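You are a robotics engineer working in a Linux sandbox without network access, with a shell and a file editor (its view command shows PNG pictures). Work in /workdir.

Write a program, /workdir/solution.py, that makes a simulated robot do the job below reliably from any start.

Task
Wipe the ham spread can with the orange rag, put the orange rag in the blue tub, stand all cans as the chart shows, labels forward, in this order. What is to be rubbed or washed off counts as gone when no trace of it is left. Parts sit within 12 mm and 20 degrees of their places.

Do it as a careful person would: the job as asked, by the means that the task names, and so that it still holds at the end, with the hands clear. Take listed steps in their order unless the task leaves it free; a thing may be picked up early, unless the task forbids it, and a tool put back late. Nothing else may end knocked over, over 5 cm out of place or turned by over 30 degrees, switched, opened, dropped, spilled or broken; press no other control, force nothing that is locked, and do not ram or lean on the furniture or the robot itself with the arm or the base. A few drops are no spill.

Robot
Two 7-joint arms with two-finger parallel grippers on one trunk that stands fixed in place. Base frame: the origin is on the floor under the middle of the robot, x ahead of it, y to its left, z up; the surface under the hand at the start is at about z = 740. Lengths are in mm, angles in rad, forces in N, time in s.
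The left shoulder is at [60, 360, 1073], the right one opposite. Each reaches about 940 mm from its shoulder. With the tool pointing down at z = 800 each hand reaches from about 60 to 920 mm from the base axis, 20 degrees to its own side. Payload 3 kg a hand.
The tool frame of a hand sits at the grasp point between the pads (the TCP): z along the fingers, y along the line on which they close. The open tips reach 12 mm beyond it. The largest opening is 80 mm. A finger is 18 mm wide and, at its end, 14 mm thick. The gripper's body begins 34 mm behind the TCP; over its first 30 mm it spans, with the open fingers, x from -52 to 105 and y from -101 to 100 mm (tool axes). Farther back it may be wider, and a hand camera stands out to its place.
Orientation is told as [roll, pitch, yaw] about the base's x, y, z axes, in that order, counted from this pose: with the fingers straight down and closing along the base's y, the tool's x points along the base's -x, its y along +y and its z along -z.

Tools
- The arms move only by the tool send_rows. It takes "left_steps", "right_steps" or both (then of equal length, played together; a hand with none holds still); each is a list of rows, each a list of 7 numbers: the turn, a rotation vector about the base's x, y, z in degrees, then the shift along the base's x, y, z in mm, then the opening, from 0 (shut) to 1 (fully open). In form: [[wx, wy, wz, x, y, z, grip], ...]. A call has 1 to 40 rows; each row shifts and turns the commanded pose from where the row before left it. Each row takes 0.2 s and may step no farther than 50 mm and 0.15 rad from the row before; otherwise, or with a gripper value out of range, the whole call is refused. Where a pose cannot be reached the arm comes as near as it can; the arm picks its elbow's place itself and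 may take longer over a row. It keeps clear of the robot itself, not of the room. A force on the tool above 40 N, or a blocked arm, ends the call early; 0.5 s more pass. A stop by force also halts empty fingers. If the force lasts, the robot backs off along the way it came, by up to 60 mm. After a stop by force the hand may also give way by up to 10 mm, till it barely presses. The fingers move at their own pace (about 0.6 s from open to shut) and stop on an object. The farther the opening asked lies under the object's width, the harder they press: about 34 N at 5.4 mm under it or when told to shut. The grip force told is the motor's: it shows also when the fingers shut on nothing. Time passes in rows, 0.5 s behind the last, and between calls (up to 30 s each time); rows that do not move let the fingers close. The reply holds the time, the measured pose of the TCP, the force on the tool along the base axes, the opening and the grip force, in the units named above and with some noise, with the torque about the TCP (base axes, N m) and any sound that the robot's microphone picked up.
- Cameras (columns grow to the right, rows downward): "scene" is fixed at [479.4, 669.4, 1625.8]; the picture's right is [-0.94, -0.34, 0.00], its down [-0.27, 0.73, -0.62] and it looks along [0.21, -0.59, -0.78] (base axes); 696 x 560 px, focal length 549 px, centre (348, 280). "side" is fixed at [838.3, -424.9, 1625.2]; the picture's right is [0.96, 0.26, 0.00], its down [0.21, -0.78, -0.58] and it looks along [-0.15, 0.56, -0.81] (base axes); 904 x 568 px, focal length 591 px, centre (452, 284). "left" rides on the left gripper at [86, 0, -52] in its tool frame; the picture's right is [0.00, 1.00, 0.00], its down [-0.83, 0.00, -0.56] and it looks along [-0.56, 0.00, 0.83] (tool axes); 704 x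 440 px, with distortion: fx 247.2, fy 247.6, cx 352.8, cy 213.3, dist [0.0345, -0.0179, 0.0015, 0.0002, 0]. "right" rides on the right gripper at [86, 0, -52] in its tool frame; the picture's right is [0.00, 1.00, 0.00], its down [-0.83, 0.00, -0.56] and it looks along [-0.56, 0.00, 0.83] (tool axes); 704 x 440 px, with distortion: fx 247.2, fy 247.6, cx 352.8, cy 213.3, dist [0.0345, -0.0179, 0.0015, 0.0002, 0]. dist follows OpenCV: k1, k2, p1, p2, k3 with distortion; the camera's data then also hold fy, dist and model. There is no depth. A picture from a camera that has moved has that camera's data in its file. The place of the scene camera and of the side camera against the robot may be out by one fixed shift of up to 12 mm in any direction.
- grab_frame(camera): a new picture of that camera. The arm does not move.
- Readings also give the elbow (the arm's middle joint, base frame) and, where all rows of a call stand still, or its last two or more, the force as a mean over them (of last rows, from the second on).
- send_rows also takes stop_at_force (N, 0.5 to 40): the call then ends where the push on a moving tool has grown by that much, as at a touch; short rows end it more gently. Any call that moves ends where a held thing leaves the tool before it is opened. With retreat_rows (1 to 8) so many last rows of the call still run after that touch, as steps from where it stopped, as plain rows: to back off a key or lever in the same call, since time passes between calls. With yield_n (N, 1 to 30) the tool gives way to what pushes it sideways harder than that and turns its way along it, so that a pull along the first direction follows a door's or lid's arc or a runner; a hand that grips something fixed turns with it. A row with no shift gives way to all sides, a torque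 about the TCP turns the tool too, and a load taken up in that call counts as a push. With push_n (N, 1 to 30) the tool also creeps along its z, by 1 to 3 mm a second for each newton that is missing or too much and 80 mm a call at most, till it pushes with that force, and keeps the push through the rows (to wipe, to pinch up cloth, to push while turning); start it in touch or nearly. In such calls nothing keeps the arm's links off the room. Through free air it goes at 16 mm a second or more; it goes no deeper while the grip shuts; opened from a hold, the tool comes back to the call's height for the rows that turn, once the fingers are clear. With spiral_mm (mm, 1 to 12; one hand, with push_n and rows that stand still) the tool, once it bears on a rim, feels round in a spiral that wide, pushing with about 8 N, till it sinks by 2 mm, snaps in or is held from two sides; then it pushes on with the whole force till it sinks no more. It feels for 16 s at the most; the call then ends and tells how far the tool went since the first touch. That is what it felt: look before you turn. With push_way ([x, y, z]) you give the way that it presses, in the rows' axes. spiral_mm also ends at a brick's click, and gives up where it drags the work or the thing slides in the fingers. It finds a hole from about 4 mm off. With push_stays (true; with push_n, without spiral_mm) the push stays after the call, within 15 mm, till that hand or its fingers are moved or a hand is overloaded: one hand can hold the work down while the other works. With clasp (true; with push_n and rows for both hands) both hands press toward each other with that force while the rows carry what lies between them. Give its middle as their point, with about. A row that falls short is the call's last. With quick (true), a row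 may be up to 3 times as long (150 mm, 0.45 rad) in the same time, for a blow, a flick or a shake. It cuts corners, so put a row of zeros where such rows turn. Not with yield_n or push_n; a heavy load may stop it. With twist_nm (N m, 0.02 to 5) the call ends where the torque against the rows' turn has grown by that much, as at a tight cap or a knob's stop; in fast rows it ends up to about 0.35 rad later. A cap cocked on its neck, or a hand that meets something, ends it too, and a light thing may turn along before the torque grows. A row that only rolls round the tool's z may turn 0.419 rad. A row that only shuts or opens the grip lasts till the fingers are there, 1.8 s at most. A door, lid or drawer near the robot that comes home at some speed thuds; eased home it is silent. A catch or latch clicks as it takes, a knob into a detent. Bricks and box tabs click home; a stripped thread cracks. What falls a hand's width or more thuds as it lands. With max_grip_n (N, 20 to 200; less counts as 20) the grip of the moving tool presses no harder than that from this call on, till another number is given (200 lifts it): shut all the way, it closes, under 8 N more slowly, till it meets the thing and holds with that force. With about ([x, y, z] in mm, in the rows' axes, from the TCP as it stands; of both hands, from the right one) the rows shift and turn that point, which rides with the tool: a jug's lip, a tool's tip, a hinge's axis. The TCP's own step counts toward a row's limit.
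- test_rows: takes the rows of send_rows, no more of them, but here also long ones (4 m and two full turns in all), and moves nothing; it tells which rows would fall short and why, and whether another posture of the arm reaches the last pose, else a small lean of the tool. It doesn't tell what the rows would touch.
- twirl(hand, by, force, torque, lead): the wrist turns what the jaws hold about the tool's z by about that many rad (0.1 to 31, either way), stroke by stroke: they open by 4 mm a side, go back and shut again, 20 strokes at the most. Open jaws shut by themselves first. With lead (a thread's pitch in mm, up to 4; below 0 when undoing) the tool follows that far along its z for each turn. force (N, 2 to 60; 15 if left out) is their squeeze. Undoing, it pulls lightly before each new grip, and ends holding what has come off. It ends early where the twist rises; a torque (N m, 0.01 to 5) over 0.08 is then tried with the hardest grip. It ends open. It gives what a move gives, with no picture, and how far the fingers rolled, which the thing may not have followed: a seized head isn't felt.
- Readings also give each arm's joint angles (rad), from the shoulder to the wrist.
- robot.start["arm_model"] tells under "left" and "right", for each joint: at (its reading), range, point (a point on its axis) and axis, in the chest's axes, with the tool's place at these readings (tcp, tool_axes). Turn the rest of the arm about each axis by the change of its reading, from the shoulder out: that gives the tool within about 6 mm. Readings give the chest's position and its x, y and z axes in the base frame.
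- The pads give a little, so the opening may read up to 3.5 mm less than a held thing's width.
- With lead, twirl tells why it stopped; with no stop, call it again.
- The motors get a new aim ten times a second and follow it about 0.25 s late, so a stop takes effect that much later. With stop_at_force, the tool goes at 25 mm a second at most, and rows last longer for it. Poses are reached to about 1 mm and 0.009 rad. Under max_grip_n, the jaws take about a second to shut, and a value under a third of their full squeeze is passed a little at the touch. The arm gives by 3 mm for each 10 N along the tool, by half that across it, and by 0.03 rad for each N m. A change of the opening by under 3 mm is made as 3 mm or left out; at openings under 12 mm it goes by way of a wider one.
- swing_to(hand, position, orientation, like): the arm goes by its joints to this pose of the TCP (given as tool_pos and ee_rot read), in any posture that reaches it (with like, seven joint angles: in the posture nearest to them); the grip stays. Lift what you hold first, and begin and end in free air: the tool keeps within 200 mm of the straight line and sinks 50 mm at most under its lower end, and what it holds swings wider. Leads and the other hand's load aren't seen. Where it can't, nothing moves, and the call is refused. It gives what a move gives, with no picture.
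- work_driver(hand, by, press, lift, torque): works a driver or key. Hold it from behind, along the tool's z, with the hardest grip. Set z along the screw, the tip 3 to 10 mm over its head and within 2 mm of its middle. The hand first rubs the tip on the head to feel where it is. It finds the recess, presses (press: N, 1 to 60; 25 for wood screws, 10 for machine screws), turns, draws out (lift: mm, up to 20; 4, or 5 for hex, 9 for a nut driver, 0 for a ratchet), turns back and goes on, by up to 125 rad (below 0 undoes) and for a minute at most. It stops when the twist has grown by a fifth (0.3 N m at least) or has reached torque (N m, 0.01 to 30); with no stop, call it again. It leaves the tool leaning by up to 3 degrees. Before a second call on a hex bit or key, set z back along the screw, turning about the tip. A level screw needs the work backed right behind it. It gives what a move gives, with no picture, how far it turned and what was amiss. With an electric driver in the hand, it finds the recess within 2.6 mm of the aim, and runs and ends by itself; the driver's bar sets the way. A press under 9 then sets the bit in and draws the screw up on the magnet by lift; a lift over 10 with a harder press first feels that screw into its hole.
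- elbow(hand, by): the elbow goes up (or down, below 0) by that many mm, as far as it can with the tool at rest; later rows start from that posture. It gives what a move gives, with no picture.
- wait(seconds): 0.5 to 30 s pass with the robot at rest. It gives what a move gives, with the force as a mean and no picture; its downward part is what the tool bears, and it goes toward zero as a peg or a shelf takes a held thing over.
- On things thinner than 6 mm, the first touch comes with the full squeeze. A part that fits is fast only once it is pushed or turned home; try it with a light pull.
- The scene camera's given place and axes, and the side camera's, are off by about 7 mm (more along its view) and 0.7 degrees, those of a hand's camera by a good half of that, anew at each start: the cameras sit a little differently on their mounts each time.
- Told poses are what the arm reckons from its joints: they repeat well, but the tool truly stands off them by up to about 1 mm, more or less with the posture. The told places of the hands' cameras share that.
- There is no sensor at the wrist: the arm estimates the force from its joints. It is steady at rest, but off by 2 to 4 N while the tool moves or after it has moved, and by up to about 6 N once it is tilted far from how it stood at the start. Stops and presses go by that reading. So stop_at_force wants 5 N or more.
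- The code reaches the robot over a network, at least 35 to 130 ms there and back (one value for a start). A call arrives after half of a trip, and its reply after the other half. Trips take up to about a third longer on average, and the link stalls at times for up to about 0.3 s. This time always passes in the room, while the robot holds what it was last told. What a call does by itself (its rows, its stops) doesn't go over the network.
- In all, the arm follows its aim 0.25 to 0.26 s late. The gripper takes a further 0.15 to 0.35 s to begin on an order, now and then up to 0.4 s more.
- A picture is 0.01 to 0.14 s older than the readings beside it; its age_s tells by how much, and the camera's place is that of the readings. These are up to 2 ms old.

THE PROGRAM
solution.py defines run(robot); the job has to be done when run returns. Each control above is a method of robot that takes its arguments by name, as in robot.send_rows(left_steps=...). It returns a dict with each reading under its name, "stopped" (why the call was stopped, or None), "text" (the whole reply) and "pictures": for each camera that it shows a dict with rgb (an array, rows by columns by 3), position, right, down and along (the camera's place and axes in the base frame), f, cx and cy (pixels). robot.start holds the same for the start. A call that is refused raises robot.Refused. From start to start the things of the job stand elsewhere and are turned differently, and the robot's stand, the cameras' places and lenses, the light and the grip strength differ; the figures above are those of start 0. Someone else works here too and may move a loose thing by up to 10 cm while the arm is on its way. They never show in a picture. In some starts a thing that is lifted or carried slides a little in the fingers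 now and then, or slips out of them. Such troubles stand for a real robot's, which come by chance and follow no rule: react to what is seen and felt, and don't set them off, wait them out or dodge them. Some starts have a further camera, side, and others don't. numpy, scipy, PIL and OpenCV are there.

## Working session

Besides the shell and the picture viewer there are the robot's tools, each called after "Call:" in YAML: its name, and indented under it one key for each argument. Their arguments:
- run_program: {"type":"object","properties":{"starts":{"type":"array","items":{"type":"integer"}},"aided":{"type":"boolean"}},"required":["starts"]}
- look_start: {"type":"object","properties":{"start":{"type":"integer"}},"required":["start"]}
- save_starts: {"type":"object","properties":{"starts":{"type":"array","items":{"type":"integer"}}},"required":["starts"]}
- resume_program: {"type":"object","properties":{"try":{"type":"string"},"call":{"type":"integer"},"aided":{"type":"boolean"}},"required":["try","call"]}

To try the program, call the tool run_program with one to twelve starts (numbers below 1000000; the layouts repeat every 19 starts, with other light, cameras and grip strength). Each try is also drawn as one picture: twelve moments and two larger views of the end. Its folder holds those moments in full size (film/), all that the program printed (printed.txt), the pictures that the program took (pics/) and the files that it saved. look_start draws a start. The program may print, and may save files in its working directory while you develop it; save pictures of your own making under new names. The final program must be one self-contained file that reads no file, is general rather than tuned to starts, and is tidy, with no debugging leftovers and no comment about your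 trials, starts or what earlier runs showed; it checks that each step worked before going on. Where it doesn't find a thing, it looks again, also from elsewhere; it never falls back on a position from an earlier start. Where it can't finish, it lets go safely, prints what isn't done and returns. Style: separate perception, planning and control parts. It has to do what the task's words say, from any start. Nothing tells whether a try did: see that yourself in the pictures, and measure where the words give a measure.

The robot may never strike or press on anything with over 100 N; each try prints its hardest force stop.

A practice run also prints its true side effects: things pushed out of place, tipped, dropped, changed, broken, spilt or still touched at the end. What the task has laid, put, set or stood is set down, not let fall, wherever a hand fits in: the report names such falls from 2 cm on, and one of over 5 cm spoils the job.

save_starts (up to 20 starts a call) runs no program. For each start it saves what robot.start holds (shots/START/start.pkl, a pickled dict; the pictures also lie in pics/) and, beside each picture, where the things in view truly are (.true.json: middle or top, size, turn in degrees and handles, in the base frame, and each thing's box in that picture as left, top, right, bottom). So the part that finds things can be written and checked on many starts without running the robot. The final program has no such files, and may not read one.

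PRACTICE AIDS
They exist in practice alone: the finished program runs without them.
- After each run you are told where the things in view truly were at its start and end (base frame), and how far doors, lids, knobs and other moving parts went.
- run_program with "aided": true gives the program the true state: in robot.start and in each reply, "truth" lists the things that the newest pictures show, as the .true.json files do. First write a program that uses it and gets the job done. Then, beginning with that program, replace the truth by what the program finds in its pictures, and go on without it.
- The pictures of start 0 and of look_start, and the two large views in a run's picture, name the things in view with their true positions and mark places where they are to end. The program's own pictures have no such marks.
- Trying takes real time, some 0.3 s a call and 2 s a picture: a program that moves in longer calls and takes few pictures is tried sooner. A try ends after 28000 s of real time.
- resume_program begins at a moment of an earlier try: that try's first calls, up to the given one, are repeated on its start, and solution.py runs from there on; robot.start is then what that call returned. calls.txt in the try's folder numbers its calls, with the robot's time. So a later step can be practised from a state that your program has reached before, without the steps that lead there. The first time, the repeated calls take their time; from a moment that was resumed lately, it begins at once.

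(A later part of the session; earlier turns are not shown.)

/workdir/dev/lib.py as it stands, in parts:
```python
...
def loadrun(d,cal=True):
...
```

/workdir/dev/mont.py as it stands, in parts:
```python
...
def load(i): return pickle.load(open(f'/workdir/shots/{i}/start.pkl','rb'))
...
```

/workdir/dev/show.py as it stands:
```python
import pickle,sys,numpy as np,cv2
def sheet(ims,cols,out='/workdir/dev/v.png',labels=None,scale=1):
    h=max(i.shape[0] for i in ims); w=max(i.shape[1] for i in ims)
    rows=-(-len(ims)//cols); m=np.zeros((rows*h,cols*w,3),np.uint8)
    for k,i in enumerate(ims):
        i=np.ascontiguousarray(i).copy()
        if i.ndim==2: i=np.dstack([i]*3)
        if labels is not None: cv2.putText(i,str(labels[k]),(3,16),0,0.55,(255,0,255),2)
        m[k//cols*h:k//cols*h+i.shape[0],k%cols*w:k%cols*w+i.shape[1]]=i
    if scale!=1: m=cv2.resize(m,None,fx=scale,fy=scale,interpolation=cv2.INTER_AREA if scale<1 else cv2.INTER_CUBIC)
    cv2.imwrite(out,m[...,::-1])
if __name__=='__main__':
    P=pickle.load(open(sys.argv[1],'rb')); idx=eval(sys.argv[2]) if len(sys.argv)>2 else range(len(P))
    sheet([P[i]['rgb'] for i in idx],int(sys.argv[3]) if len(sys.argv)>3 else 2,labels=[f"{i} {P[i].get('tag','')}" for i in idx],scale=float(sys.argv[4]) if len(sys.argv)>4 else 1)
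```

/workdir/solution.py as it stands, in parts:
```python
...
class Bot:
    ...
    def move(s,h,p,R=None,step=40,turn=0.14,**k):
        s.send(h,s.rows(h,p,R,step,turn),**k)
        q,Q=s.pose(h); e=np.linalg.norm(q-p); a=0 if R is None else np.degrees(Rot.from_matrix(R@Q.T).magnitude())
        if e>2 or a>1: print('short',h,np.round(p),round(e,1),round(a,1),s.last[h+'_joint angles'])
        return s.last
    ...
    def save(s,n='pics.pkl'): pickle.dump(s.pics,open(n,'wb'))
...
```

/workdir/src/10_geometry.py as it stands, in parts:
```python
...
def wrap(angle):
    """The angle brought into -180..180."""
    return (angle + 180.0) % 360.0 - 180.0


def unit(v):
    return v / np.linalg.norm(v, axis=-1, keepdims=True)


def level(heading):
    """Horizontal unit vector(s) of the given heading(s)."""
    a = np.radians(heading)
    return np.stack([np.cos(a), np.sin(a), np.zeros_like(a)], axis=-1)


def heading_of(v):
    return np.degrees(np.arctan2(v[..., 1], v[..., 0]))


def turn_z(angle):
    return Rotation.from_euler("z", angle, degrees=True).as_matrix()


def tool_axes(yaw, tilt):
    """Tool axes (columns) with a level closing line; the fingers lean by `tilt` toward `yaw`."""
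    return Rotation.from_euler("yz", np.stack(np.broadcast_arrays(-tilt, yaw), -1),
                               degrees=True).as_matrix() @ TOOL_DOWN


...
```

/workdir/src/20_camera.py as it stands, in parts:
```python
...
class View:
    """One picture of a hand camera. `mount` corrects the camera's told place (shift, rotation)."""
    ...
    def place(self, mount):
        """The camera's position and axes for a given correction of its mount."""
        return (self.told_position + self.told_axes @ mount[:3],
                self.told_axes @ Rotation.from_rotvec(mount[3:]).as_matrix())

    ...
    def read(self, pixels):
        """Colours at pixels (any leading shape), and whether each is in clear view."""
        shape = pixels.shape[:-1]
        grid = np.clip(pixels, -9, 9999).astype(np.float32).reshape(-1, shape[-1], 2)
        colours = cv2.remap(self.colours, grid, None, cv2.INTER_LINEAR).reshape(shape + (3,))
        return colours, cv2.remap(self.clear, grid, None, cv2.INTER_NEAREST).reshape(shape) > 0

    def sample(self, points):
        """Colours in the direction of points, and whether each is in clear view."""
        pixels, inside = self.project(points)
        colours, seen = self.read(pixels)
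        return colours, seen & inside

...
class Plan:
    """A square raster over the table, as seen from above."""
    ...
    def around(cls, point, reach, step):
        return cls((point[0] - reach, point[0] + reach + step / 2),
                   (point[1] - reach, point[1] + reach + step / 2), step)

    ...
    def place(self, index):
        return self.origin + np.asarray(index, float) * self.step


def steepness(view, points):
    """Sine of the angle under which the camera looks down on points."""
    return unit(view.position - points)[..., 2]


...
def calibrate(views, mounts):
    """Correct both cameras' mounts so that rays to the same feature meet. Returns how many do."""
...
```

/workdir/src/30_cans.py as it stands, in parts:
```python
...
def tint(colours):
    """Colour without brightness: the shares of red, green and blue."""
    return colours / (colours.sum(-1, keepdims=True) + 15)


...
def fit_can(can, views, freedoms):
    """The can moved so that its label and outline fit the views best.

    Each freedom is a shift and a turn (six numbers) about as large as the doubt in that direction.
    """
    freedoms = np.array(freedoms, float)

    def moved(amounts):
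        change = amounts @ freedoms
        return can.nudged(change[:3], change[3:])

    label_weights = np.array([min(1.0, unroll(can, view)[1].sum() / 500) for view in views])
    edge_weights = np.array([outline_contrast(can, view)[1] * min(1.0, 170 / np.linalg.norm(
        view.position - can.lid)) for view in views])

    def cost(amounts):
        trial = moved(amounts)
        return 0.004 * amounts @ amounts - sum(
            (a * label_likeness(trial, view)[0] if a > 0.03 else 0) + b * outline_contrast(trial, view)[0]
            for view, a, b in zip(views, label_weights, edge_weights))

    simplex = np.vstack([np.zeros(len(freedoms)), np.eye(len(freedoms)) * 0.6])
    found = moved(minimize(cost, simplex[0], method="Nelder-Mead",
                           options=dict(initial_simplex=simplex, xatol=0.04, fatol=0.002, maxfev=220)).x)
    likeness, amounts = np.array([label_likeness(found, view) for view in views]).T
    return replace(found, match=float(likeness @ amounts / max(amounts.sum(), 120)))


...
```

```bash
cd /workdir; cat > src/35_stand.py <<'E'


# ======================================================================================
# Perception: stand, chart and tub
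# ======================================================================================

ROWS, COLUMNS = 3, 4
CELLS = list(itertools.product(range(ROWS), range(COLUMNS)))      # low step first, from the left
ROW_PITCH, COLUMN_PITCH, STEP_RISE = 64.0, 79.3, 22.0
CELL_HALF = np.array([31.0, 36.0])
LIP_H, DIVIDER_H, BACK_H = 7.5, 4.0, 25.0
TUB_HALF, TUB_TOP, TUB_FLOOR = np.array([50.0, 75.0]), TABLE_Z + 40.0, TABLE_Z + 4.0
WORK_AREA = ((380, 1080), (-780, 780))


@dataclass(frozen=True, eq=False)
class Frame:
    """A place on the table: local x points away from the robot, y to its left; z stays as it is."""
    origin: np.ndarray
    heading: float

    def world(self, local):
        return np.asarray(local, float) @ turn_z(self.heading).T + np.append(self.origin, 0)

    def local(self, points):
        return (points - np.append(self.origin, 0)) @ turn_z(self.heading)


def cell_middle(cell):
    """Middle of a cell's floor in the stand's frame."""
    row, column = cell
    return np.array([(row - 1) * ROW_PITCH, (1.5 - column) * COLUMN_PITCH, TABLE_Z + (row + 1) * STEP_RISE])


def mosaic(views, plan, z, feature, least_steep=0.5):
    """Mean of a colour feature over all views on the plane at height z, and the weight behind it."""
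    points = plan.points(z)
    total, weights = np.zeros((2,) + points.shape[:2], np.float32)
    for view in views:
        colours, seen = view.sample(points)
        weight = seen * np.clip(steepness(view, points) - least_steep, 0, 1) ** 2
        total += weight * feature(colours)
        weights += weight
    return total / (weights + 1e-6), weights


def best_frame(plan, maps, stencil, reach, headings):
    """The frame in which the stencils (one a map, as functions of local x and y) score highest."""
    offsets = Plan.around((0, 0), plan.step * (reach // plan.step), plan.step).points(0)
    best = (-np.inf, None)
    for heading in headings:
        x, y, _ = np.moveaxis(offsets @ turn_z(heading), -1, 0)
        score = sum(cv2.filter2D(values, -1, weights.astype(np.float32), borderType=cv2.BORDER_CONSTANT)
                    for values, weights in zip(maps, stencil(x, y)))
        index = np.unravel_index(score.argmax(), score.shape)
        if score[index] > best[0]:
            best = (float(score[index]), Frame(plan.place(index), float(heading)))
    return best


def contrast_stencil(inside, outside):
    return inside / inside.sum() - outside / outside.sum()


def brownness(colours):
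    return np.clip((colours[..., 0] - colours[..., 2]) / (colours.sum(-1) + 15), 0, 0.25)


def find_stand(views):
    """The stand, by its brown floors between grey rails, or None."""
    def stencil(x, y):
        across = np.abs(wrap(y / COLUMN_PITCH * 360)) / 360 * COLUMN_PITCH
        for row in range(ROWS):
            along = np.abs(x - (row - 1) * ROW_PITCH)
            within = (np.abs(y) < 2 * COLUMN_PITCH + 4) & (along < CELL_HALF[0] + 3)
            rails = within & ((across < 3.5) | (along > CELL_HALF[0] - 1))
            yield contrast_stencil(within & (across > 8) & (along < CELL_HALF[0] - 6), rails) / ROWS

    plan = Plan(*WORK_AREA, 2.5)
    maps = [mosaic(views, plan, cell_middle((row, 0))[2] + 3, brownness)[0] for row in range(ROWS)]
    score, stand = best_frame(plan, maps, stencil, 200, np.arange(-42, 43, 2.0))
    return fit_stand(stand, views) if score > 0.015 else None


def floor_edges(eye):
    """Pairs of points just inside and outside the edges of each floor as seen from eye (stand frame)."""
    pairs = []
    spread = np.linspace(-0.6, 0.6, 5)
    for cell in CELLS:
        middle = cell_middle(cell)
        far_wall = BACK_H if cell[0] == ROWS - 1 else STEP_RISE + LIP_H
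        for axis, side, wall in ((0, -1, LIP_H), (0, 1, far_wall), (1, -1, DIVIDER_H), (1, 1, DIVIDER_H)):
            edge = middle[axis] + side * CELL_HALF[axis]
            hidden = max(0.0, side * (eye[axis] - edge)) * wall / (eye[2] - middle[2] - wall)
            if hidden < 12:
                points = np.tile(middle, (2, len(spread), 1))
                points[..., 1 - axis] += spread * CELL_HALF[1 - axis]
                points[..., axis] = edge - side * (hidden + np.array([[1.2], [-1.2]]))
                pairs.append(points)
    return np.concatenate(pairs, axis=1)


def fit_stand(stand, views):
    """The stand's frame moved so that the floors' edges lie where the views show them."""
    middle = stand.world(cell_middle((1, 1.5)))
    views = [view for view in views if steepness(view, middle) > 0.55]
    edges = [floor_edges(stand.local(view.position)) for view in views]

    def moved(change):
        return Frame(stand.origin + change[:2], stand.heading + change[2] / 2)

    def cost(change):
        total = 0.0
        for view, pairs in zip(views, edges):
            colours, seen = view.sample(moved(change).world(pairs))
            total -= np.sum(np.clip(np.subtract(*brownness(colours)), 0, 0.12) * seen.all(0))
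        return total

    change = min((np.array(start) for start in itertools.product((-2.0, 0.0, 2.0), repeat=3)), key=cost)
    simplex = change + np.vstack([np.zeros(3), np.eye(3)])
    return moved(minimize(cost, change, method="Nelder-Mead",
                          options=dict(initial_simplex=simplex, xatol=0.05, fatol=0.01)).x)


CHART_FOOT, CHART_LEAN = np.array([200.0, 0.0, TABLE_Z + 105.0]), 30.0      # stand frame
CHART_PICTURE, CHART_PITCH = np.array([64.0, 46.0]), np.array([88.0, 87.0])


def read_chart(view, stand):
    """The kind that the chart shows for each cell, or None if a picture can't be made out."""
    step = 2.0
    up, left = np.meshgrid(np.arange(400, -80, -step), np.arange(340, -340, -step), indexing="ij")
    lean = np.radians(CHART_LEAN)
    colours, seen = view.sample(stand.world(CHART_FOOT + np.dstack([up * np.sin(lean), left, up * np.cos(lean)])))
    colours[~seen] = 0
    best = (-np.inf, None)
    for scale in (0.8, 0.9, 1.0, 1.1, 1.22):
        height, width = np.round(CHART_PICTURE * scale / step).astype(int)
        fronts = [cv2.resize(label[:, 38:82], (width, height), interpolation=cv2.INTER_AREA) for label in LABELS]
        tints = cv2.blur(tint(colours), (width, height), anchor=(0, 0))[:1 - height, :1 - width]
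        fits = np.array([cv2.matchTemplate(colours, front, cv2.TM_CCOEFF_NORMED)
                         - 2 * np.linalg.norm(tints - tint(front).mean((0, 1)), axis=-1) for front in fronts])
        fits = ndimage.maximum_filter(fits, (1, 13, 13))
        places = np.round((np.array(CELLS) * [-1, 1] + [ROWS - 1, 0]) * CHART_PITCH * scale / step).astype(int)
        room = fits.shape[1:] - places.max(0)
        at_cells = np.array([fits[:, i:i + room[0], j:j + room[1]] for i, j in places])
        score = at_cells.max(1).mean(0)
        i, j = np.unravel_index(score.argmax(), score.shape)
        if score[i, j] > best[0]:
            best = (score[i, j], at_cells[:, :, i, j])
    second, first = np.sort(best[1], axis=1)[:, -2:].T
    if first.min() < 0.25 or (first - second).min() < 0.06:
        return None
    return dict(zip(CELLS, best[1].argmax(1).tolist()))


def tub_blue(colours):
    red, green, blue = np.moveaxis(tint(colours), -1, 0)
    return ((blue - red > 0.08) & (green - red > 0.09) & (blue > green - 0.02)).astype(np.float32)


def find_tub(views, plan):
    """The tub, by the outline of its blue rim, or None."""
    def stencil(x, y):
        beyond = np.maximum(np.abs(x) - TUB_HALF[0], np.abs(y) - TUB_HALF[1])
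        yield contrast_stencil((beyond < 0) & (beyond > -9), (beyond > 0) & (beyond < 9))

    blue = mosaic(views, plan, TUB_TOP, tub_blue)[0]
    score, tub = best_frame(plan, [blue ** 3], stencil, 104, np.arange(-90, 90, 3.0))
    return tub if score > 0.3 else None
E
cat > src/50_reach.py <<'E'


# ======================================================================================
# Planning: poses and what the arms can reach
# ======================================================================================

SHOULDER = {hand: np.array([60.0, 360.0 * SIDE[hand], 1073.0]) for hand in HANDS}
UPPER_ARM, FOREARM, FOREARM_KINK = 326.6, 392.8, np.radians(12.1)
HAND_LENGTH, WRIST_OFFSET = 207.0, 88.0
LONGEST_REACH = 706.0                 # shoulder to wrist, with the elbow still a little bent
ROLL_RANGE = (-188.0, 96.0)           # of the last joint, well within its stops


@dataclass(frozen=True, eq=False)
class Pose:
    """A pose of a hand whose closing line is level. The fields may also be arrays of many poses."""
    position: np.ndarray
    yaw: float
    tilt: float

    @property
    def axes(self):
        return tool_axes(self.yaw, self.tilt)

    def raised(self, by):
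        return replace(self, position=self.position + np.multiply.outer(by, UP))

    def at_height(self, z):
        return self.raised(z - self.position[..., 2])

    def __getitem__(self, index):
        return Pose(self.position[index], self.yaw[index], self.tilt[index])


def bearing(hand, position):
    return heading_of(position - SHOULDER[hand])


def hand_pose(hand, position, yaw, tilt):
    """The pose with its yaw counted in the one turn that this hand's wrist can make."""
    middle = bearing(hand, np.asarray(position, float)) + SIDE[hand] * np.mean(ROLL_RANGE)
    return Pose(np.asarray(position, float), middle + wrap(yaw - middle), tilt)


def posture(hand, pose):
    """Wrist point, wrist bend and last joint's angle of the arm with its elbow up."""
    x, y, z = np.moveaxis(pose.axes, -1, 0)
    root = pose.position - HAND_LENGTH * z - SHOULDER[hand]
    forearm = unit(root)
    for _ in range(6):
        offset = unit(forearm - np.sum(forearm * z, -1, keepdims=True) * z + 1e-9)
        wrist = root - WRIST_OFFSET * offset
        span = np.linalg.norm(wrist, axis=-1)
        droop = np.arccos(np.clip((span ** 2 + FOREARM ** 2 - UPPER_ARM ** 2) / (2 * span * FOREARM), -1, 1))
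        slope = (np.arcsin(wrist[..., 2] / span) - droop + FOREARM_KINK)[..., None]
        forearm = unit(wrist * [1, 1, 0]) * np.cos(slope) + UP * np.sin(slope)
    bend = np.degrees(np.arccos(np.clip(np.sum(forearm * z, -1), -1, 1)))
    plain = pose.yaw - bearing(hand, pose.position)
    roll = plain + wrap(-np.degrees(np.arctan2(np.sum(offset * y, -1), -np.sum(offset * x, -1))) - plain)
    return wrist + SHOULDER[hand], bend, SIDE[hand] * roll


def reach_to_spare(hand, pose):
    """How many mm farther the arm could stretch at each pose; negative where it can't take the pose."""
    wrist, bend, roll = posture(hand, pose)
    spare = LONGEST_REACH - np.linalg.norm(wrist - SHOULDER[hand], axis=-1)
    return np.where((bend > 20) & (bend < 150) & (roll > ROLL_RANGE[0]) & (roll < ROLL_RANGE[1]), spare, -99.0)


def within_reach(hand, pose):
    """The pose(s), drawn toward the shoulder as far as the arm's length demands."""
    for _ in range(3):
        arm = posture(hand, pose)[0] - SHOULDER[hand]
        excess = np.maximum(np.linalg.norm(arm, axis=-1, keepdims=True) - LONGEST_REACH, 0)
        pose = replace(pose, position=pose.position - excess * unit(arm * [1, 1, 0]))
    return pose


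def blend(start, end, shares):
    """Poses at the given shares of the way from start to end."""
    return Pose(start.position + np.multiply.outer(shares, end.position - start.position),
                start.yaw + shares * (end.yaw - start.yaw), start.tilt + shares * (end.tilt - start.tilt))
E
cat > /tmp/t.py <<'E'
exec(open('/workdir/dev/lib.py').read())
for d in('runs/004_start0','runs/005_start19'):
    V,m=loadrun(d); S=[v for v in V if v.tag in('survey','start')]
    t=time.time(); st=find_stand(S); print(st,time.time()-t)
    for h in HANDS: print(h,fit_stand(st,[v for v in S if v.hand==h]))
    t=time.time(); print(find_tub(S,Plan(*WORK_AREA,3.0)),time.time()-t)
print(fit_stand(st,V[16:27]))
for i in (25,26,27): t=time.time(); print(read_chart(V[i],st),time.time()-t)
P=pickle.load(open('runs/004_start0/pics.pkl','rb'))
for p in P[2:16]+P[17:27]:
    h=p['cam']; s=p['state']; R=Rotation.from_euler('xyz',s[h+'_ee_rot']).as_matrix()@TOOL_DOWN
    yaw=heading_of(R[:,1])-90; tilt=np.degrees(np.arctan2(-R[2,0],-R[2,2])); po=hand_pose(h,s[h+'_tool_pos'],yaw,tilt); w,b,r=posture(h,po)
    print(h,po.position,'%.0f %.0f | %.0f %.0f %.0f'%(po.yaw,po.tilt,np.linalg.norm(w-SHOULDER[h]),b,r),np.degrees(s[h+'_joint angles']).round())
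E
python3 /tmp/t.py
```

```text
Frame(origin=array([769.46, 146.13]), heading=np.float64(10.742121084129993)) 4.139832496643066
left Frame(origin=array([769.32, 145.02]), heading=np.float64(10.667263639306729))
right Frame(origin=array([769.52, 147.17]), heading=np.float64(10.691351157654232))
Frame(origin=array([614.,   9.]), heading=15.0) 0.9404172897338867
Frame(origin=array([770.22, 144.45]), heading=np.float64(10.672331606979613)) 3.804133892059326
left Frame(origin=array([770.32, 144.2 ]), heading=np.float64(10.69972132761379))
right Frame(origin=array([769.86, 145.67]), heading=np.float64(10.63090214231356))
Frame(origin=array([614.,   9.]), heading=15.0) 0.9080405235290527
Frame(origin=array([770.36, 143.73]), heading=np.float64(10.737094969424566))
None 0.6658120155334473
None 0.6602268218994141
None 0.6666281223297119
left [ 560.4  249.6 1010. ] -0 -0 | 449 76 12 [  6.  -2.   6. 130.   0.  52.  12.]
left [619.6 380.7 979.8] -40 15 | 444 58 -51 [ -3.   5.  -1. 131.  18.  35. -58.]
left [ 700.   329.3 1000.4] -100 0 | 569 82 -97 [ -1.  20.   4. 102.  -1.  58. -96.]
left [ 690.3  200.3 1001. ] -175 -15 | 524 61 -158 [   0.   16.   15.  113.  -15.   38. -150.]
left [680.6  40.3 979.7] -45 10 | 585 70 -19 [ 23.  26.   4.  98.   2.  46. -19.]
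left [639.2 119.9 970.3] 30 -10 | 572 86 49 [ 29.  23. -10. 101.  13.  63.  44.]
left [689.9 159.6 999.5] 85 -0 | 588 84 103 [ 35.  24. -20.  98.  10.  59.  97.]
right [ 560.  -249.9 1010. ] 0 -0 | 448 76 12 [  9.  -2.   3. 130.   0.  52.  12.]
right [ 620.5 -380.9  980.2] 40 15 | 445 58 -51 [  1.   5.  -4. 130.  19.  35. -58.]
right [ 700.2 -329.7  999.4] 100 -0 | 569 82 -97 [  2.  20.   1. 103.  -1.  57. -97.]
right [ 690.  -199.8  999.9] 175 -15 | 525 61 -157 [   3.   16.   13.  113.  -14.   38. -151.]
right [680.  -40.4 980.2] 45 10 | 584 70 -19 [ 27.  26.  -1.  99.   5.  46. -21.]
right [ 639.9 -119.5  970.4] -30 -10 | 574 86 49 [ 31.  23. -12. 101.  14.  63.  43.]
right [ 689.8 -160.7 1000.4] -85 -0 | 588 84 102 [ 39.  25. -25.  97.  12.  60.  95.]
right [ 664.6 -124.1  814. ] -0 0 | 563 62 21 [ 40.  40. -20. 103.  19.  40.  10.]
right [ 659.6 -419.7  930.6] 0 -0 | 519 70 -6 [ 24.  22. -31. 114.  15.  47. -16.]
right [ 660.3 -419.9  842.6] -100 15 | 523 64 106 [ 47.  45. -52. 113.  29.  43.  81.]
right [ 659.5 -419.8  841.9] -60 15 | 488 49 67 [ 39.  36. -42. 121.  23.  26.  44.]
right [ 660.7 -420.5  841.5] -20 15 | 470 38 19 [ 19.  29. -22. 125.  21.  15.   1.]
right [ 659.8 -419.4  843.2] 20 15 | 473 40 -34 [ -3.  26.  -2. 124.  23.  18. -46.]
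right [ 660.1 -419.8  841.2] 60 15 | 498 53 -79 [-17.  28.  10. 119.  19.  29. -85.]
right [ 659.5 -420.2  842.1] 100 15 | 533 68 -116 [ -23.   31.   16.  111.    9.   44. -116.]
right [ 660.5 -419.9  842.1] 140 15 | 563 79 -150 [ -25.   35.   19.  104.   -3.   55. -146.]
right [ 660.2 -420.3  841.9] 180 15 | 572 83 -185 [ -24.   37.   21.  102.  -16.   60. -175.]
```

```bash
cd /workdir; sed -i 's/- droop + FOREARM_KINK/- droop - FOREARM_KINK/; s/(bend > 20) \& (bend < 150)/(bend > 15) \& (bend < 150)/' src/50_reach.py
cat > src/70_control.py <<'E'


# ======================================================================================
# Control: moving the hands, gripping and taking pictures
# ======================================================================================

class Mishap(Exception):
    """Something did not go as planned; the scene has to be looked at again."""


MAX_GAP = 80.0
FREE_PACE, CARRY_PACE = (46.0, 8.0), (32.0, 7.0)      # mm and degrees a row, at the most
STILL = (0.0,) * 6


class Rig:
    """The robot, with its latest readings and the corrections of its cameras."""

    def __init__(self, robot):
        self.robot, self.readings = robot, robot.start
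        self.mounts = {hand: np.zeros(6) for hand in HANDS}
        self.opening = {hand: min(1.0, self.gap(hand) / MAX_GAP) for hand in HANDS}

    def tool(self, hand):
        """The TCP and the tool's axes as measured."""
        turn = Rotation.from_euler("xyz", self.readings[hand + "_ee_rot"]).as_matrix()
        return np.array(self.readings[hand + "_tool_pos"], float), turn @ TOOL_DOWN

    def pose(self, hand):
        tcp, axes = self.tool(hand)
        return hand_pose(hand, tcp, heading_of(axes[:, 1]) - 90, np.degrees(np.arctan2(-axes[2, 0], -axes[2, 2])))

    def gap(self, hand):
        return float(self.readings[hand + "_finger_gap"])

    def force(self, hand):
        return np.array(self.readings[hand + "_ft_force"], float)

    def look(self, hand):
        picture = self.robot.grab_frame(camera=hand)["pictures"][hand]
        return View(picture, hand, self.tool(hand), self.gap(hand), self.mounts[hand])

    def send(self, hand, steps, **options):
        """Play steps (turn and shift) at the present opening. Returns why they were stopped, or None."""
        rows = [[*map(float, step), self.opening[hand]] for step in steps]
        for first in range(0, len(rows), 40):
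            self.readings = self.robot.send_rows(**{hand + "_steps": rows[first:first + 40]}, **options)
            if self.readings["stopped"]:
                return self.readings["stopped"]
        return None

    def steps_along(self, hand, legs, pace):
        """Steps that follow each leg (an array of poses) with a soft start and stop."""
        position, axes = self.tool(hand)
        steps = []
        for leg in legs:
            track = np.column_stack([leg.position, leg.yaw, leg.tilt])
            change = np.diff(track, axis=0)
            effort = np.append(0, np.cumsum(1e-6 + np.maximum(np.linalg.norm(change[:, :3], axis=1) / pace[0],
                                                              np.hypot(*change[:, 3:].T) / pace[1])))
            count = int(np.ceil(effort[-1] + 1.2))
            speed = np.minimum(1.0, 0.4 * np.minimum(np.arange(count), np.arange(count)[::-1]) + 0.4)
            speed = speed if speed.sum() >= effort[-1] else np.insert(speed, count // 2, 1.0)
            for mark in np.cumsum(speed) / speed.sum() * effort[-1]:
                *place, yaw, tilt = (np.interp(mark, effort, column) for column in track.T)
                aim = tool_axes(yaw, tilt)
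                turn = Rotation.from_matrix(aim @ axes.T).as_rotvec(degrees=True)
                parts = int(np.ceil(max(np.linalg.norm(turn) / 8.5, np.linalg.norm(place - position) / 49.5, 1)))
                steps += [np.append(turn, place - position) / parts] * parts
                position, axes = np.array(place), aim
        return steps + [STILL]

    def miss(self, hand, pose):
        """How far the hand is from a pose, in mm and degrees."""
        tcp, axes = self.tool(hand)
        return (np.linalg.norm(tcp - pose.position),
                np.degrees(Rotation.from_matrix(axes @ pose.axes.T).magnitude()))

    def follow(self, hand, legs, pace=FREE_PACE):
        """Move through free air along the legs, and check that the hand arrived."""
        stopped = self.send(hand, self.steps_along(hand, legs, pace))
        if stopped:
            raise Mishap(stopped)
        distance, angle = self.miss(hand, legs[-1][-1])
        if distance > 8 or angle > 5:
            raise Mishap(f"the {hand} hand fell short by {distance:.0f} mm and {angle:.0f} degrees")

    def shift_to(self, hand, pose, pace=FREE_PACE):
        self.follow(hand, [blend(self.pose(hand), pose, np.linspace(0, 1, 2))], pace)

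    def feel_down(self, hand, z, force):
        """Sink slowly to height z. Returns whether a touch ended the move."""
        drop = self.tool(hand)[0][2] - z
        count = max(1, int(np.ceil(drop / 4.5)))
        stopped = self.send(hand, [(0, 0, 0, 0, 0, -drop / count)] * count, stop_at_force=force)
        if stopped and "as much as was asked" not in stopped:
            raise Mishap(stopped)
        return stopped is not None

    def set_jaws(self, hand, gap):
        """Open or shut the fingers, and return the gap that they reached."""
        self.opening[hand] = gap / MAX_GAP
        self.send(hand, [STILL])
        return self.gap(hand)
E
cat > dev/tail.py <<'E'


# ---- development recorder
import pickle as _pk, time as _tm, traceback as _tb
_PICS=[]; _look=Rig.look
def _rec(self,hand):
    import sys
    r=self.robot.grab_frame(camera=hand); p=dict(r['pictures'][hand]); f=sys._getframe(1)
    tag=f.f_code.co_name if not f.f_code.co_name.startswith('<') else f.f_back.f_code.co_name
    p.update(cam=hand,tag=tag,truth=r.get('truth'),state={k:v for k,v in self.readings.items() if k not in('pictures','text','truth','arm_model')})
    _PICS.append(p); self.truth=r.get('truth'); self.npics=len(_PICS); _PICS_M[:]=[self.mounts]
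    return View(p,hand,self.tool(hand),self.gap(hand),self.mounts[hand])
_PICS_M=[]
Rig.look=_rec
_run=run
def run(robot):
    try: _run(robot)
    finally:
        _pk.dump(_PICS,open('pics.pkl','wb'))
        if _PICS_M: np.save('mounts.npy',np.array([_PICS_M[0]['left'],_PICS_M[0]['right']]))
E
cat > dev/x6.py <<'E'
SURVEY=[((560,250,1010),0,0),((620,380,980),-40,15),((700,330,1000),-100,0),((690,200,1000),-175,-15),((680,40,980),-45,10),((640,120,970),30,-10),((690,160,1000),70,0)]
def go(rig,h,pose):
    rig.follow(h,[within_reach(h,blend(rig.pose(h),pose,np.linspace(0,1,20)))])
def park(rig,h): go(rig,h,hand_pose(h,(450,SIDE[h]*420,1060),0,0))
def survey(rig,h):
    out=[]
    for p,y,t in SURVEY:
        go(rig,h,hand_pose(h,(p[0],SIDE[h]*p[1],p[2]),SIDE[h]*y,t)); out.append(rig.look(h))
    return out
def chart(rig,h,stand):
    go(rig,h,hand_pose(h,stand.world([0,-20,1110]),stand.heading,50)); return rig.look(h)
def run(robot):
    rig=Rig(robot); park(rig,'left'); V=survey(rig,'right'); park(rig,'right'); V+=survey(rig,'left')
    n=calibrate(V,rig.mounts); stand=find_stand(V); h='left'
    if stand.origin[1]<0: park(rig,h); h='right'
    v=chart(rig,h,stand); c=read_chart(v,stand)
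    print(n,stand.origin.round(1),round(stand.heading,1),c and list(c.values()))
E
cat src/*.py dev/x6.py dev/tail.py > solution.py; python3 -c "import solution"
```

```text
(no output)
```

Call:
run_program:
  starts: [1,2,3,5,9,11,14,16]
  aided: true

```text
start 1: the program ran to its end; ended at 70 s after 32 calls; force stops 0; side effects: none; picture: runs/006_start1/film.png
truly, at the start (base frame, mm): ham spread can middle [814.0, -143.0, 788.0], turned -97.0 degrees; orange rag middle [597.0, 179.0, 751.0], its own corners [[586.0, 282.0, 749.0], [661.0, 203.0, 743.0], [595.0, 96.0, 780.0], [662.0, 152.0, 755.0]], 51% lying open; rag tub top [627.0, 23.0, 744.0], turned -80.0 degrees; cream corn can middle [719.0, 462.0, 788.0], turned 18.0 degrees; tomato paste can middle [636.0, 465.0, 788.0], turned -162.0 degrees; herring can middle [553.0, 468.0, 788.0], turned -57.0 degrees; herring can middle [716.0, 378.0, 788.0], turned -137.0 degrees; coconut cream can middle [633.0, 381.0, 788.0], turned -77.0 degrees; chicken loaf can middle [550.0, 385.0, 788.0], turned -112.0 degrees; coconut cream can middle [891.0, -173.0, 788.0], turned -102.0 degrees; cream corn can middle [737.0, -112.0, 788.0], turned -172.0 degrees; tomato paste can middle [860.0, -251.0, 788.0], turned 38.0 degrees; herring can middle [783.0, -221.0, 788.0], turned -32.0 degrees; tomato paste can middle [706.0, -190.0, 788.0], turned -147.0 degrees; right delivery tray middle [798.0, -182.0, 751.0], turned -112.0 degrees; left delivery tray middle [634.0, 423.0, 751.0], turned -92.0 degrees
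truly, at the end (base frame, mm): ham spread can middle [814.0, -143.0, 788.0], turned -97.0 degrees; orange rag middle [597.0, 179.0, 751.0], its own corners [[586.0, 282.0, 749.0], [661.0, 203.0, 743.0], [595.0, 96.0, 780.0], [662.0, 152.0, 755.0]], 51% lying open; rag tub top [627.0, 23.0, 744.0], turned -80.0 degrees; cream corn can middle [719.0, 462.0, 788.0], turned 18.0 degrees; tomato paste can middle [636.0, 465.0, 788.0], turned -162.0 degrees; herring can middle [553.0, 468.0, 788.0], turned -57.0 degrees; herring can middle [716.0, 378.0, 788.0], turned -137.0 degrees; coconut cream can middle [633.0, 381.0, 788.0], turned -77.0 degrees; chicken loaf can middle [550.0, 385.0, 788.0], turned -112.0 degrees; coconut cream can middle [891.0, -173.0, 788.0], turned -102.0 degrees; cream corn can middle [737.0, -112.0, 788.0], turned -172.0 degrees; tomato paste can middle [860.0, -251.0, 788.0], turned 38.0 degrees; herring can middle [783.0, -221.0, 788.0], turned -32.0 degrees; tomato paste can middle [706.0, -190.0, 788.0], turned -147.0 degrees; can chart middle [1044.0, 233.0, 923.0], turned -85.0 degrees; blue tub middle [627.0, 23.0, 760.0], turned -80.0 degrees
1210 [790.1 136.8] 9.7 [2, 2, 2, 0, 5, 3, 3, 3, 1, 1, 4, 4]

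start 2: the program ran to its end; ended at 70 s after 32 calls; force stops 0; side effects: none; picture: runs/006_start2/film.png
truly, at the start (base frame, mm): ham spread can middle [726.0, -190.0, 788.0], turned -68.0 degrees; orange rag middle [593.0, 110.0, 751.0], its own corners [[595.0, 213.0, 749.0], [660.0, 127.0, 743.0], [580.0, 26.0, 778.0], [655.0, 76.0, 754.0]], 51% lying open; rag tub top [596.0, -52.0, 744.0], turned -88.0 degrees; cream corn can middle [822.0, 404.0, 788.0], turned 11.0 degrees; tomato paste can middle [740.0, 417.0, 788.0], turned -169.0 degrees; herring can middle [658.0, 429.0, 788.0], turned -64.0 degrees; herring can middle [810.0, 321.0, 788.0], turned -144.0 degrees; coconut cream can middle [727.0, 333.0, 788.0], turned -84.0 degrees; chicken loaf can middle [645.0, 346.0, 788.0], turned -119.0 degrees; coconut cream can middle [808.0, -179.0, 788.0], turned -73.0 degrees; cream corn can middle [643.0, -200.0, 788.0], turned -143.0 degrees; tomato paste can middle [819.0, -262.0, 788.0], turned 67.0 degrees; herring can middle [736.0, -273.0, 788.0], turned -3.0 degrees; tomato paste can middle [654.0, -284.0, 788.0], turned -118.0 degrees; left delivery tray middle [734.0, 375.0, 751.0], turned -99.0 degrees; right delivery tray middle [731.0, -231.0, 751.0], turned -83.0 degrees
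truly, at the end (base frame, mm): ham spread can middle [726.0, -190.0, 788.0], turned -68.0 degrees; orange rag middle [593.0, 110.0, 751.0], its own corners [[595.0, 213.0, 749.0], [660.0, 127.0, 743.0], [580.0, 26.0, 778.0], [655.0, 76.0, 754.0]], 51% lying open; rag tub top [596.0, -52.0, 744.0], turned -88.0 degrees; cream corn can middle [822.0, 404.0, 788.0], turned 11.0 degrees; tomato paste can middle [740.0, 417.0, 788.0], turned -169.0 degrees; herring can middle [658.0, 429.0, 788.0], turned -64.0 degrees; herring can middle [810.0, 321.0, 788.0], turned -144.0 degrees; coconut cream can middle [727.0, 333.0, 788.0], turned -84.0 degrees; chicken loaf can middle [645.0, 346.0, 788.0], turned -119.0 degrees; coconut cream can middle [808.0, -179.0, 788.0], turned -73.0 degrees; cream corn can middle [643.0, -200.0, 788.0], turned -143.0 degrees; tomato paste can middle [819.0, -262.0, 788.0], turned 67.0 degrees; herring can middle [736.0, -273.0, 788.0], turned -3.0 degrees; tomato paste can middle [654.0, -284.0, 788.0], turned -118.0 degrees; can chart middle [1034.0, 66.0, 923.0], turned -92.0 degrees; blue tub middle [596.0, -52.0, 760.0], turned -88.0 degrees
1355 [778.  46.] 3.0 [2, 2, 2, 0, 5, 3, 3, 3, 1, 1, 4, 4]

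start 3: the program ran to its end; ended at 75 s after 33 calls; force stops 0; side effects: none; picture: runs/006_start3/film.png
truly, at the start (base frame, mm): ham spread can middle [778.0, -328.0, 788.0], turned -56.0 degrees; orange rag middle [616.0, 46.0, 750.0], its own corners [[631.0, 149.0, 749.0], [685.0, 56.0, 743.0], [574.0, -51.0, 754.0], [675.0, 6.0, 752.0]], 54% lying open; rag tub top [603.0, -128.0, 744.0], turned -90.0 degrees; cream corn can middle [849.0, 305.0, 788.0], turned 20.0 degrees; tomato paste can middle [766.0, 305.0, 788.0], turned -160.0 degrees; herring can middle [683.0, 305.0, 788.0], turned -55.0 degrees; herring can middle [849.0, 221.0, 788.0], turned -135.0 degrees; coconut cream can middle [766.0, 221.0, 788.0], turned -75.0 degrees; chicken loaf can middle [683.0, 221.0, 788.0], turned -110.0 degrees; coconut cream can middle [856.0, -301.0, 788.0], turned -61.0 degrees; cream corn can middle [700.0, -356.0, 788.0], turned -131.0 degrees; tomato paste can middle [884.0, -380.0, 788.0], turned 79.0 degrees; herring can middle [806.0, -407.0, 788.0], turned 9.0 degrees; tomato paste can middle [727.0, -435.0, 788.0], turned -106.0 degrees; blue tub middle [603.0, -128.0, 760.0], turned -90.0 degrees
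truly, at the end (base frame, mm): ham spread can middle [778.0, -328.0, 788.0], turned -56.0 degrees; orange rag middle [616.0, 46.0, 750.0], its own corners [[631.0, 149.0, 749.0], [685.0, 56.0, 743.0], [574.0, -51.0, 754.0], [675.0, 6.0, 752.0]], 54% lying open; rag tub top [603.0, -128.0, 744.0], turned -90.0 degrees; cream corn can middle [849.0, 305.0, 788.0], turned 20.0 degrees; tomato paste can middle [766.0, 305.0, 788.0], turned -160.0 degrees; herring can middle [683.0, 305.0, 788.0], turned -55.0 degrees; herring can middle [849.0, 221.0, 788.0], turned -135.0 degrees; coconut cream can middle [766.0, 221.0, 788.0], turned -75.0 degrees; chicken loaf can middle [683.0, 221.0, 788.0], turned -110.0 degrees; coconut cream can middle [856.0, -301.0, 788.0], turned -61.0 degrees; cream corn can middle [700.0, -356.0, 788.0], turned -131.0 degrees; tomato paste can middle [884.0, -380.0, 788.0], turned 79.0 degrees; herring can middle [806.0, -407.0, 788.0], turned 9.0 degrees; tomato paste can middle [727.0, -435.0, 788.0], turned -106.0 degrees; can chart middle [1066.0, 30.0, 923.0], turned -88.0 degrees; blue tub middle [603.0, -128.0, 760.0], turned -90.0 degrees
1969 [793.2 -37.8] -4.0 None

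start 5: the program ran to its end; ended at 71 s after 32 calls; force stops 0; side effects: none; picture: runs/006_start5/film.png
truly, at the start (base frame, mm): ham spread can middle [732.0, -69.0, 788.0], turned -68.0 degrees; orange rag middle [571.0, 214.0, 751.0], its own corners [[556.0, 316.0, 749.0], [635.0, 241.0, 743.0], [573.0, 132.0, 780.0], [638.0, 190.0, 755.0]], 51% lying open; rag tub top [609.0, 60.0, 744.0], turned -78.0 degrees; cream corn can middle [653.0, 523.0, 788.0], turned 41.0 degrees; tomato paste can middle [575.0, 494.0, 788.0], turned -139.0 degrees; herring can middle [498.0, 465.0, 788.0], turned -34.0 degrees; herring can middle [682.0, 445.0, 788.0], turned -114.0 degrees; coconut cream can middle [605.0, 415.0, 788.0], turned -54.0 degrees; chicken loaf can middle [527.0, 386.0, 788.0], turned -89.0 degrees; coconut cream can middle [814.0, -60.0, 788.0], turned -73.0 degrees; cream corn can middle [650.0, -79.0, 788.0], turned -143.0 degrees; tomato paste can middle [824.0, -143.0, 788.0], turned 67.0 degrees; herring can middle [742.0, -153.0, 788.0], turned -3.0 degrees; tomato paste can middle [660.0, -163.0, 788.0], turned -118.0 degrees; left delivery tray middle [590.0, 455.0, 751.0], turned -69.0 degrees; blue tub middle [609.0, 60.0, 760.0], turned -78.0 degrees
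truly, at the end (base frame, mm): ham spread can middle [732.0, -69.0, 788.0], turned -68.0 degrees; orange rag middle [571.0, 214.0, 751.0], its own corners [[556.0, 316.0, 749.0], [635.0, 241.0, 743.0], [573.0, 132.0, 780.0], [638.0, 190.0, 755.0]], 51% lying open; rag tub top [609.0, 60.0, 744.0], turned -78.0 degrees; cream corn can middle [653.0, 523.0, 788.0], turned 41.0 degrees; tomato paste can middle [575.0, 494.0, 788.0], turned -139.0 degrees; herring can middle [498.0, 465.0, 788.0], turned -34.0 degrees; herring can middle [682.0, 445.0, 788.0], turned -114.0 degrees; coconut cream can middle [605.0, 415.0, 788.0], turned -54.0 degrees; chicken loaf can middle [527.0, 386.0, 788.0], turned -89.0 degrees; coconut cream can middle [814.0, -60.0, 788.0], turned -73.0 degrees; cream corn can middle [650.0, -79.0, 788.0], turned -143.0 degrees; tomato paste can middle [824.0, -143.0, 788.0], turned 67.0 degrees; herring can middle [742.0, -153.0, 788.0], turned -3.0 degrees; tomato paste can middle [660.0, -163.0, 788.0], turned -118.0 degrees; can chart middle [1062.0, 112.0, 923.0], turned -73.0 degrees; blue tub middle [609.0, 60.0, 760.0], turned -78.0 degrees
1172 [764.5 181. ] 12.4 [2, 2, 2, 0, 5, 3, 3, 3, 1, 1, 4, 4]

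start 9: the program ran to its end; ended at 72 s after 33 calls; force stops 0; side effects: none; picture: runs/006_start9/film.png
truly, at the start (base frame, mm): ham spread can middle [656.0, -232.0, 788.0], turned -73.0 degrees; orange rag middle [603.0, 68.0, 751.0], its own corners [[612.0, 171.0, 749.0], [671.0, 80.0, 743.0], [586.0, -13.0, 780.0], [662.0, 29.0, 755.0]], 51% lying open; rag tub top [603.0, -91.0, 744.0], turned -91.0 degrees; cream corn can middle [860.0, 308.0, 788.0], turned 24.0 degrees; tomato paste can middle [778.0, 302.0, 788.0], turned -156.0 degrees; herring can middle [695.0, 296.0, 788.0], turned -51.0 degrees; herring can middle [866.0, 224.0, 788.0], turned -131.0 degrees; coconut cream can middle [784.0, 218.0, 788.0], turned -71.0 degrees; chicken loaf can middle [701.0, 212.0, 788.0], turned -106.0 degrees; coconut cream can middle [739.0, -230.0, 788.0], turned -78.0 degrees; cream corn can middle [573.0, -234.0, 788.0], turned -148.0 degrees; tomato paste can middle [741.0, -314.0, 788.0], turned 62.0 degrees; herring can middle [658.0, -316.0, 788.0], turned -8.0 degrees; tomato paste can middle [576.0, -318.0, 788.0], turned -123.0 degrees; right delivery tray middle [657.0, -274.0, 751.0], turned -88.0 degrees; left delivery tray middle [781.0, 260.0, 751.0], turned -86.0 degrees
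truly, at the end (base frame, mm): ham spread can middle [656.0, -232.0, 788.0], turned -73.0 degrees; orange rag middle [603.0, 68.0, 751.0], its own corners [[612.0, 171.0, 749.0], [671.0, 80.0, 743.0], [586.0, -13.0, 780.0], [662.0, 29.0, 755.0]], 51% lying open; rag tub top [603.0, -91.0, 744.0], turned -91.0 degrees; cream corn can middle [860.0, 308.0, 788.0], turned 24.0 degrees; tomato paste can middle [778.0, 302.0, 788.0], turned -156.0 degrees; herring can middle [695.0, 296.0, 788.0], turned -51.0 degrees; herring can middle [866.0, 224.0, 788.0], turned -131.0 degrees; coconut cream can middle [784.0, 218.0, 788.0], turned -71.0 degrees; chicken loaf can middle [701.0, 212.0, 788.0], turned -106.0 degrees; coconut cream can middle [739.0, -230.0, 788.0], turned -78.0 degrees; cream corn can middle [573.0, -234.0, 788.0], turned -148.0 degrees; tomato paste can middle [741.0, -314.0, 788.0], turned 62.0 degrees; herring can middle [658.0, -316.0, 788.0], turned -8.0 degrees; tomato paste can middle [576.0, -318.0, 788.0], turned -123.0 degrees; can chart middle [1061.0, -116.0, 923.0], turned -94.0 degrees; blue tub middle [603.0, -91.0, 760.0], turned -91.0 degrees
1445 [782.9  -8.5] -1.0 [2, 2, 2, 0, 5, 3, 3, 3, 1, 1, 4, 4]

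start 11: the program ran to its end; ended at 74 s after 33 calls; force stops 0; side effects: none; picture: runs/006_start11/film.png
truly, at the start (base frame, mm): ham spread can middle [702.0, -466.0, 788.0], turned -94.0 degrees; orange rag middle [612.0, -85.0, 750.0], its own corners [[644.0, 14.0, 749.0], [682.0, -87.0, 743.0], [561.0, -169.0, 762.0], [663.0, -135.0, 752.0]], 53% lying open; rag tub top [585.0, -253.0, 744.0], turned -100.0 degrees; cream corn can middle [862.0, 113.0, 788.0], turned 3.0 degrees; tomato paste can middle [783.0, 137.0, 788.0], turned -177.0 degrees; herring can middle [704.0, 162.0, 788.0], turned -72.0 degrees; herring can middle [837.0, 32.0, 788.0], turned -152.0 degrees; coconut cream can middle [758.0, 57.0, 788.0], turned -92.0 degrees; chicken loaf can middle [679.0, 82.0, 788.0], turned -127.0 degrees; coconut cream can middle [781.0, -492.0, 788.0], turned -99.0 degrees; cream corn can middle [623.0, -439.0, 788.0], turned -169.0 degrees; tomato paste can middle [754.0, -572.0, 788.0], turned 41.0 degrees; herring can middle [675.0, -545.0, 788.0], turned -29.0 degrees; tomato paste can middle [597.0, -519.0, 788.0], turned -144.0 degrees; blue tub middle [585.0, -253.0, 760.0], turned -100.0 degrees; left delivery tray middle [770.0, 97.0, 751.0], turned -107.0 degrees
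truly, at the end (base frame, mm): ham spread can middle [702.0, -466.0, 788.0], turned -94.0 degrees; orange rag middle [612.0, -85.0, 750.0], its own corners [[644.0, 14.0, 749.0], [682.0, -87.0, 743.0], [561.0, -169.0, 762.0], [663.0, -135.0, 752.0]], 53% lying open; rag tub top [585.0, -253.0, 744.0], turned -100.0 degrees; cream corn can middle [862.0, 113.0, 788.0], turned 3.0 degrees; tomato paste can middle [783.0, 137.0, 788.0], turned -177.0 degrees; herring can middle [704.0, 162.0, 788.0], turned -72.0 degrees; herring can middle [837.0, 32.0, 788.0], turned -152.0 degrees; coconut cream can middle [758.0, 57.0, 788.0], turned -92.0 degrees; chicken loaf can middle [679.0, 82.0, 788.0], turned -127.0 degrees; coconut cream can middle [781.0, -492.0, 788.0], turned -99.0 degrees; cream corn can middle [623.0, -439.0, 788.0], turned -169.0 degrees; tomato paste can middle [754.0, -572.0, 788.0], turned 41.0 degrees; herring can middle [675.0, -545.0, 788.0], turned -29.0 degrees; tomato paste can middle [597.0, -519.0, 788.0], turned -144.0 degrees; can chart middle [1039.0, -165.0, 923.0], turned -91.0 degrees; blue tub middle [585.0, -253.0, 760.0], turned -100.0 degrees
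2082 [ 773.3 -198.9] -13.4 None

start 14: the program ran to its end; ended at 74 s after 33 calls; force stops 0; side effects: none; picture: runs/006_start14/film.png
truly, at the start (base frame, mm): ham spread can middle [706.0, -396.0, 788.0], turned -87.0 degrees; orange rag middle [618.0, -39.0, 750.0], its own corners [[646.0, 61.0, 749.0], [688.0, -38.0, 743.0], [565.0, -131.0, 754.0], [671.0, -87.0, 752.0]], 54% lying open; rag tub top [593.0, -215.0, 744.0], turned -100.0 degrees; cream corn can middle [927.0, 214.0, 788.0], turned 14.0 degrees; tomato paste can middle [844.0, 223.0, 788.0], turned -166.0 degrees; herring can middle [762.0, 231.0, 788.0], turned -61.0 degrees; herring can middle [918.0, 130.0, 788.0], turned -141.0 degrees; coconut cream can middle [835.0, 139.0, 788.0], turned -81.0 degrees; chicken loaf can middle [753.0, 148.0, 788.0], turned -116.0 degrees; coconut cream can middle [787.0, -414.0, 788.0], turned -92.0 degrees; cream corn can middle [625.0, -378.0, 788.0], turned -162.0 degrees; tomato paste can middle [769.0, -496.0, 788.0], turned 48.0 degrees; herring can middle [688.0, -478.0, 788.0], turned -22.0 degrees; tomato paste can middle [607.0, -460.0, 788.0], turned -137.0 degrees; blue tub middle [593.0, -215.0, 760.0], turned -100.0 degrees; right delivery tray middle [697.0, -437.0, 751.0], turned -102.0 degrees
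truly, at the end (base frame, mm): ham spread can middle [706.0, -396.0, 788.0], turned -87.0 degrees; orange rag middle [618.0, -39.0, 750.0], its own corners [[646.0, 61.0, 749.0], [688.0, -38.0, 743.0], [565.0, -131.0, 754.0], [671.0, -87.0, 752.0]], 54% lying open; rag tub top [593.0, -215.0, 744.0], turned -100.0 degrees; cream corn can middle [927.0, 214.0, 788.0], turned 14.0 degrees; tomato paste can middle [844.0, 223.0, 788.0], turned -166.0 degrees; herring can middle [762.0, 231.0, 788.0], turned -61.0 degrees; herring can middle [918.0, 130.0, 788.0], turned -141.0 degrees; coconut cream can middle [835.0, 139.0, 788.0], turned -81.0 degrees; chicken loaf can middle [753.0, 148.0, 788.0], turned -116.0 degrees; coconut cream can middle [787.0, -414.0, 788.0], turned -92.0 degrees; cream corn can middle [625.0, -378.0, 788.0], turned -162.0 degrees; tomato paste can middle [769.0, -496.0, 788.0], turned 48.0 degrees; herring can middle [688.0, -478.0, 788.0], turned -22.0 degrees; tomato paste can middle [607.0, -460.0, 788.0], turned -137.0 degrees; can chart middle [1060.0, -288.0, 923.0], turned -100.0 degrees; blue tub middle [593.0, -215.0, 760.0], turned -100.0 degrees
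2605 [ 784.  -143.4] -11.0 [2, 2, 2, 0, 5, 3, 3, 3, 1, 1, 4, 4]

start 16: the program ran to its end; ended at 72 s after 32 calls; force stops 0; side effects: none; picture: runs/006_start16/film.png
truly, at the start (base frame, mm): ham spread can middle [759.0, -156.0, 788.0], turned -47.0 degrees; orange rag middle [581.0, 175.0, 750.0], its own corners [[571.0, 278.0, 749.0], [646.0, 200.0, 743.0], [573.0, 82.0, 769.0], [647.0, 149.0, 753.0]], 52% lying open; rag tub top [623.0, 13.0, 744.0], turned -78.0 degrees; cream corn can middle [813.0, 511.0, 788.0], turned 29.0 degrees; tomato paste can middle [731.0, 499.0, 788.0], turned -151.0 degrees; herring can middle [648.0, 486.0, 788.0], turned -46.0 degrees; herring can middle [825.0, 428.0, 788.0], turned -126.0 degrees; coconut cream can middle [743.0, 416.0, 788.0], turned -66.0 degrees; chicken loaf can middle [661.0, 403.0, 788.0], turned -101.0 degrees; coconut cream can middle [832.0, -117.0, 788.0], turned -52.0 degrees; cream corn can middle [686.0, -195.0, 788.0], turned -122.0 degrees; tomato paste can middle [872.0, -191.0, 788.0], turned 88.0 degrees; herring can middle [799.0, -230.0, 788.0], turned 18.0 degrees; tomato paste can middle [726.0, -269.0, 788.0], turned -97.0 degrees; right delivery tray middle [779.0, -193.0, 751.0], turned -62.0 degrees
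truly, at the end (base frame, mm): ham spread can middle [759.0, -156.0, 788.0], turned -47.0 degrees; orange rag middle [581.0, 175.0, 750.0], its own corners [[571.0, 278.0, 749.0], [646.0, 200.0, 743.0], [573.0, 82.0, 769.0], [647.0, 149.0, 753.0]], 52% lying open; rag tub top [623.0, 13.0, 744.0], turned -78.0 degrees; cream corn can middle [813.0, 511.0, 788.0], turned 29.0 degrees; tomato paste can middle [731.0, 499.0, 788.0], turned -151.0 degrees; herring can middle [648.0, 486.0, 788.0], turned -46.0 degrees; herring can middle [825.0, 428.0, 788.0], turned -126.0 degrees; coconut cream can middle [743.0, 416.0, 788.0], turned -66.0 degrees; chicken loaf can middle [661.0, 403.0, 788.0], turned -101.0 degrees; coconut cream can middle [832.0, -117.0, 788.0], turned -52.0 degrees; cream corn can middle [686.0, -195.0, 788.0], turned -122.0 degrees; tomato paste can middle [872.0, -191.0, 788.0], turned 88.0 degrees; herring can middle [799.0, -230.0, 788.0], turned 18.0 degrees; tomato paste can middle [726.0, -269.0, 788.0], turned -97.0 degrees; can chart middle [1036.0, 112.0, 923.0], turned -92.0 degrees; blue tub middle [623.0, 13.0, 760.0], turned -78.0 degrees
1701 [773.5 135.4] 9.7 None
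```

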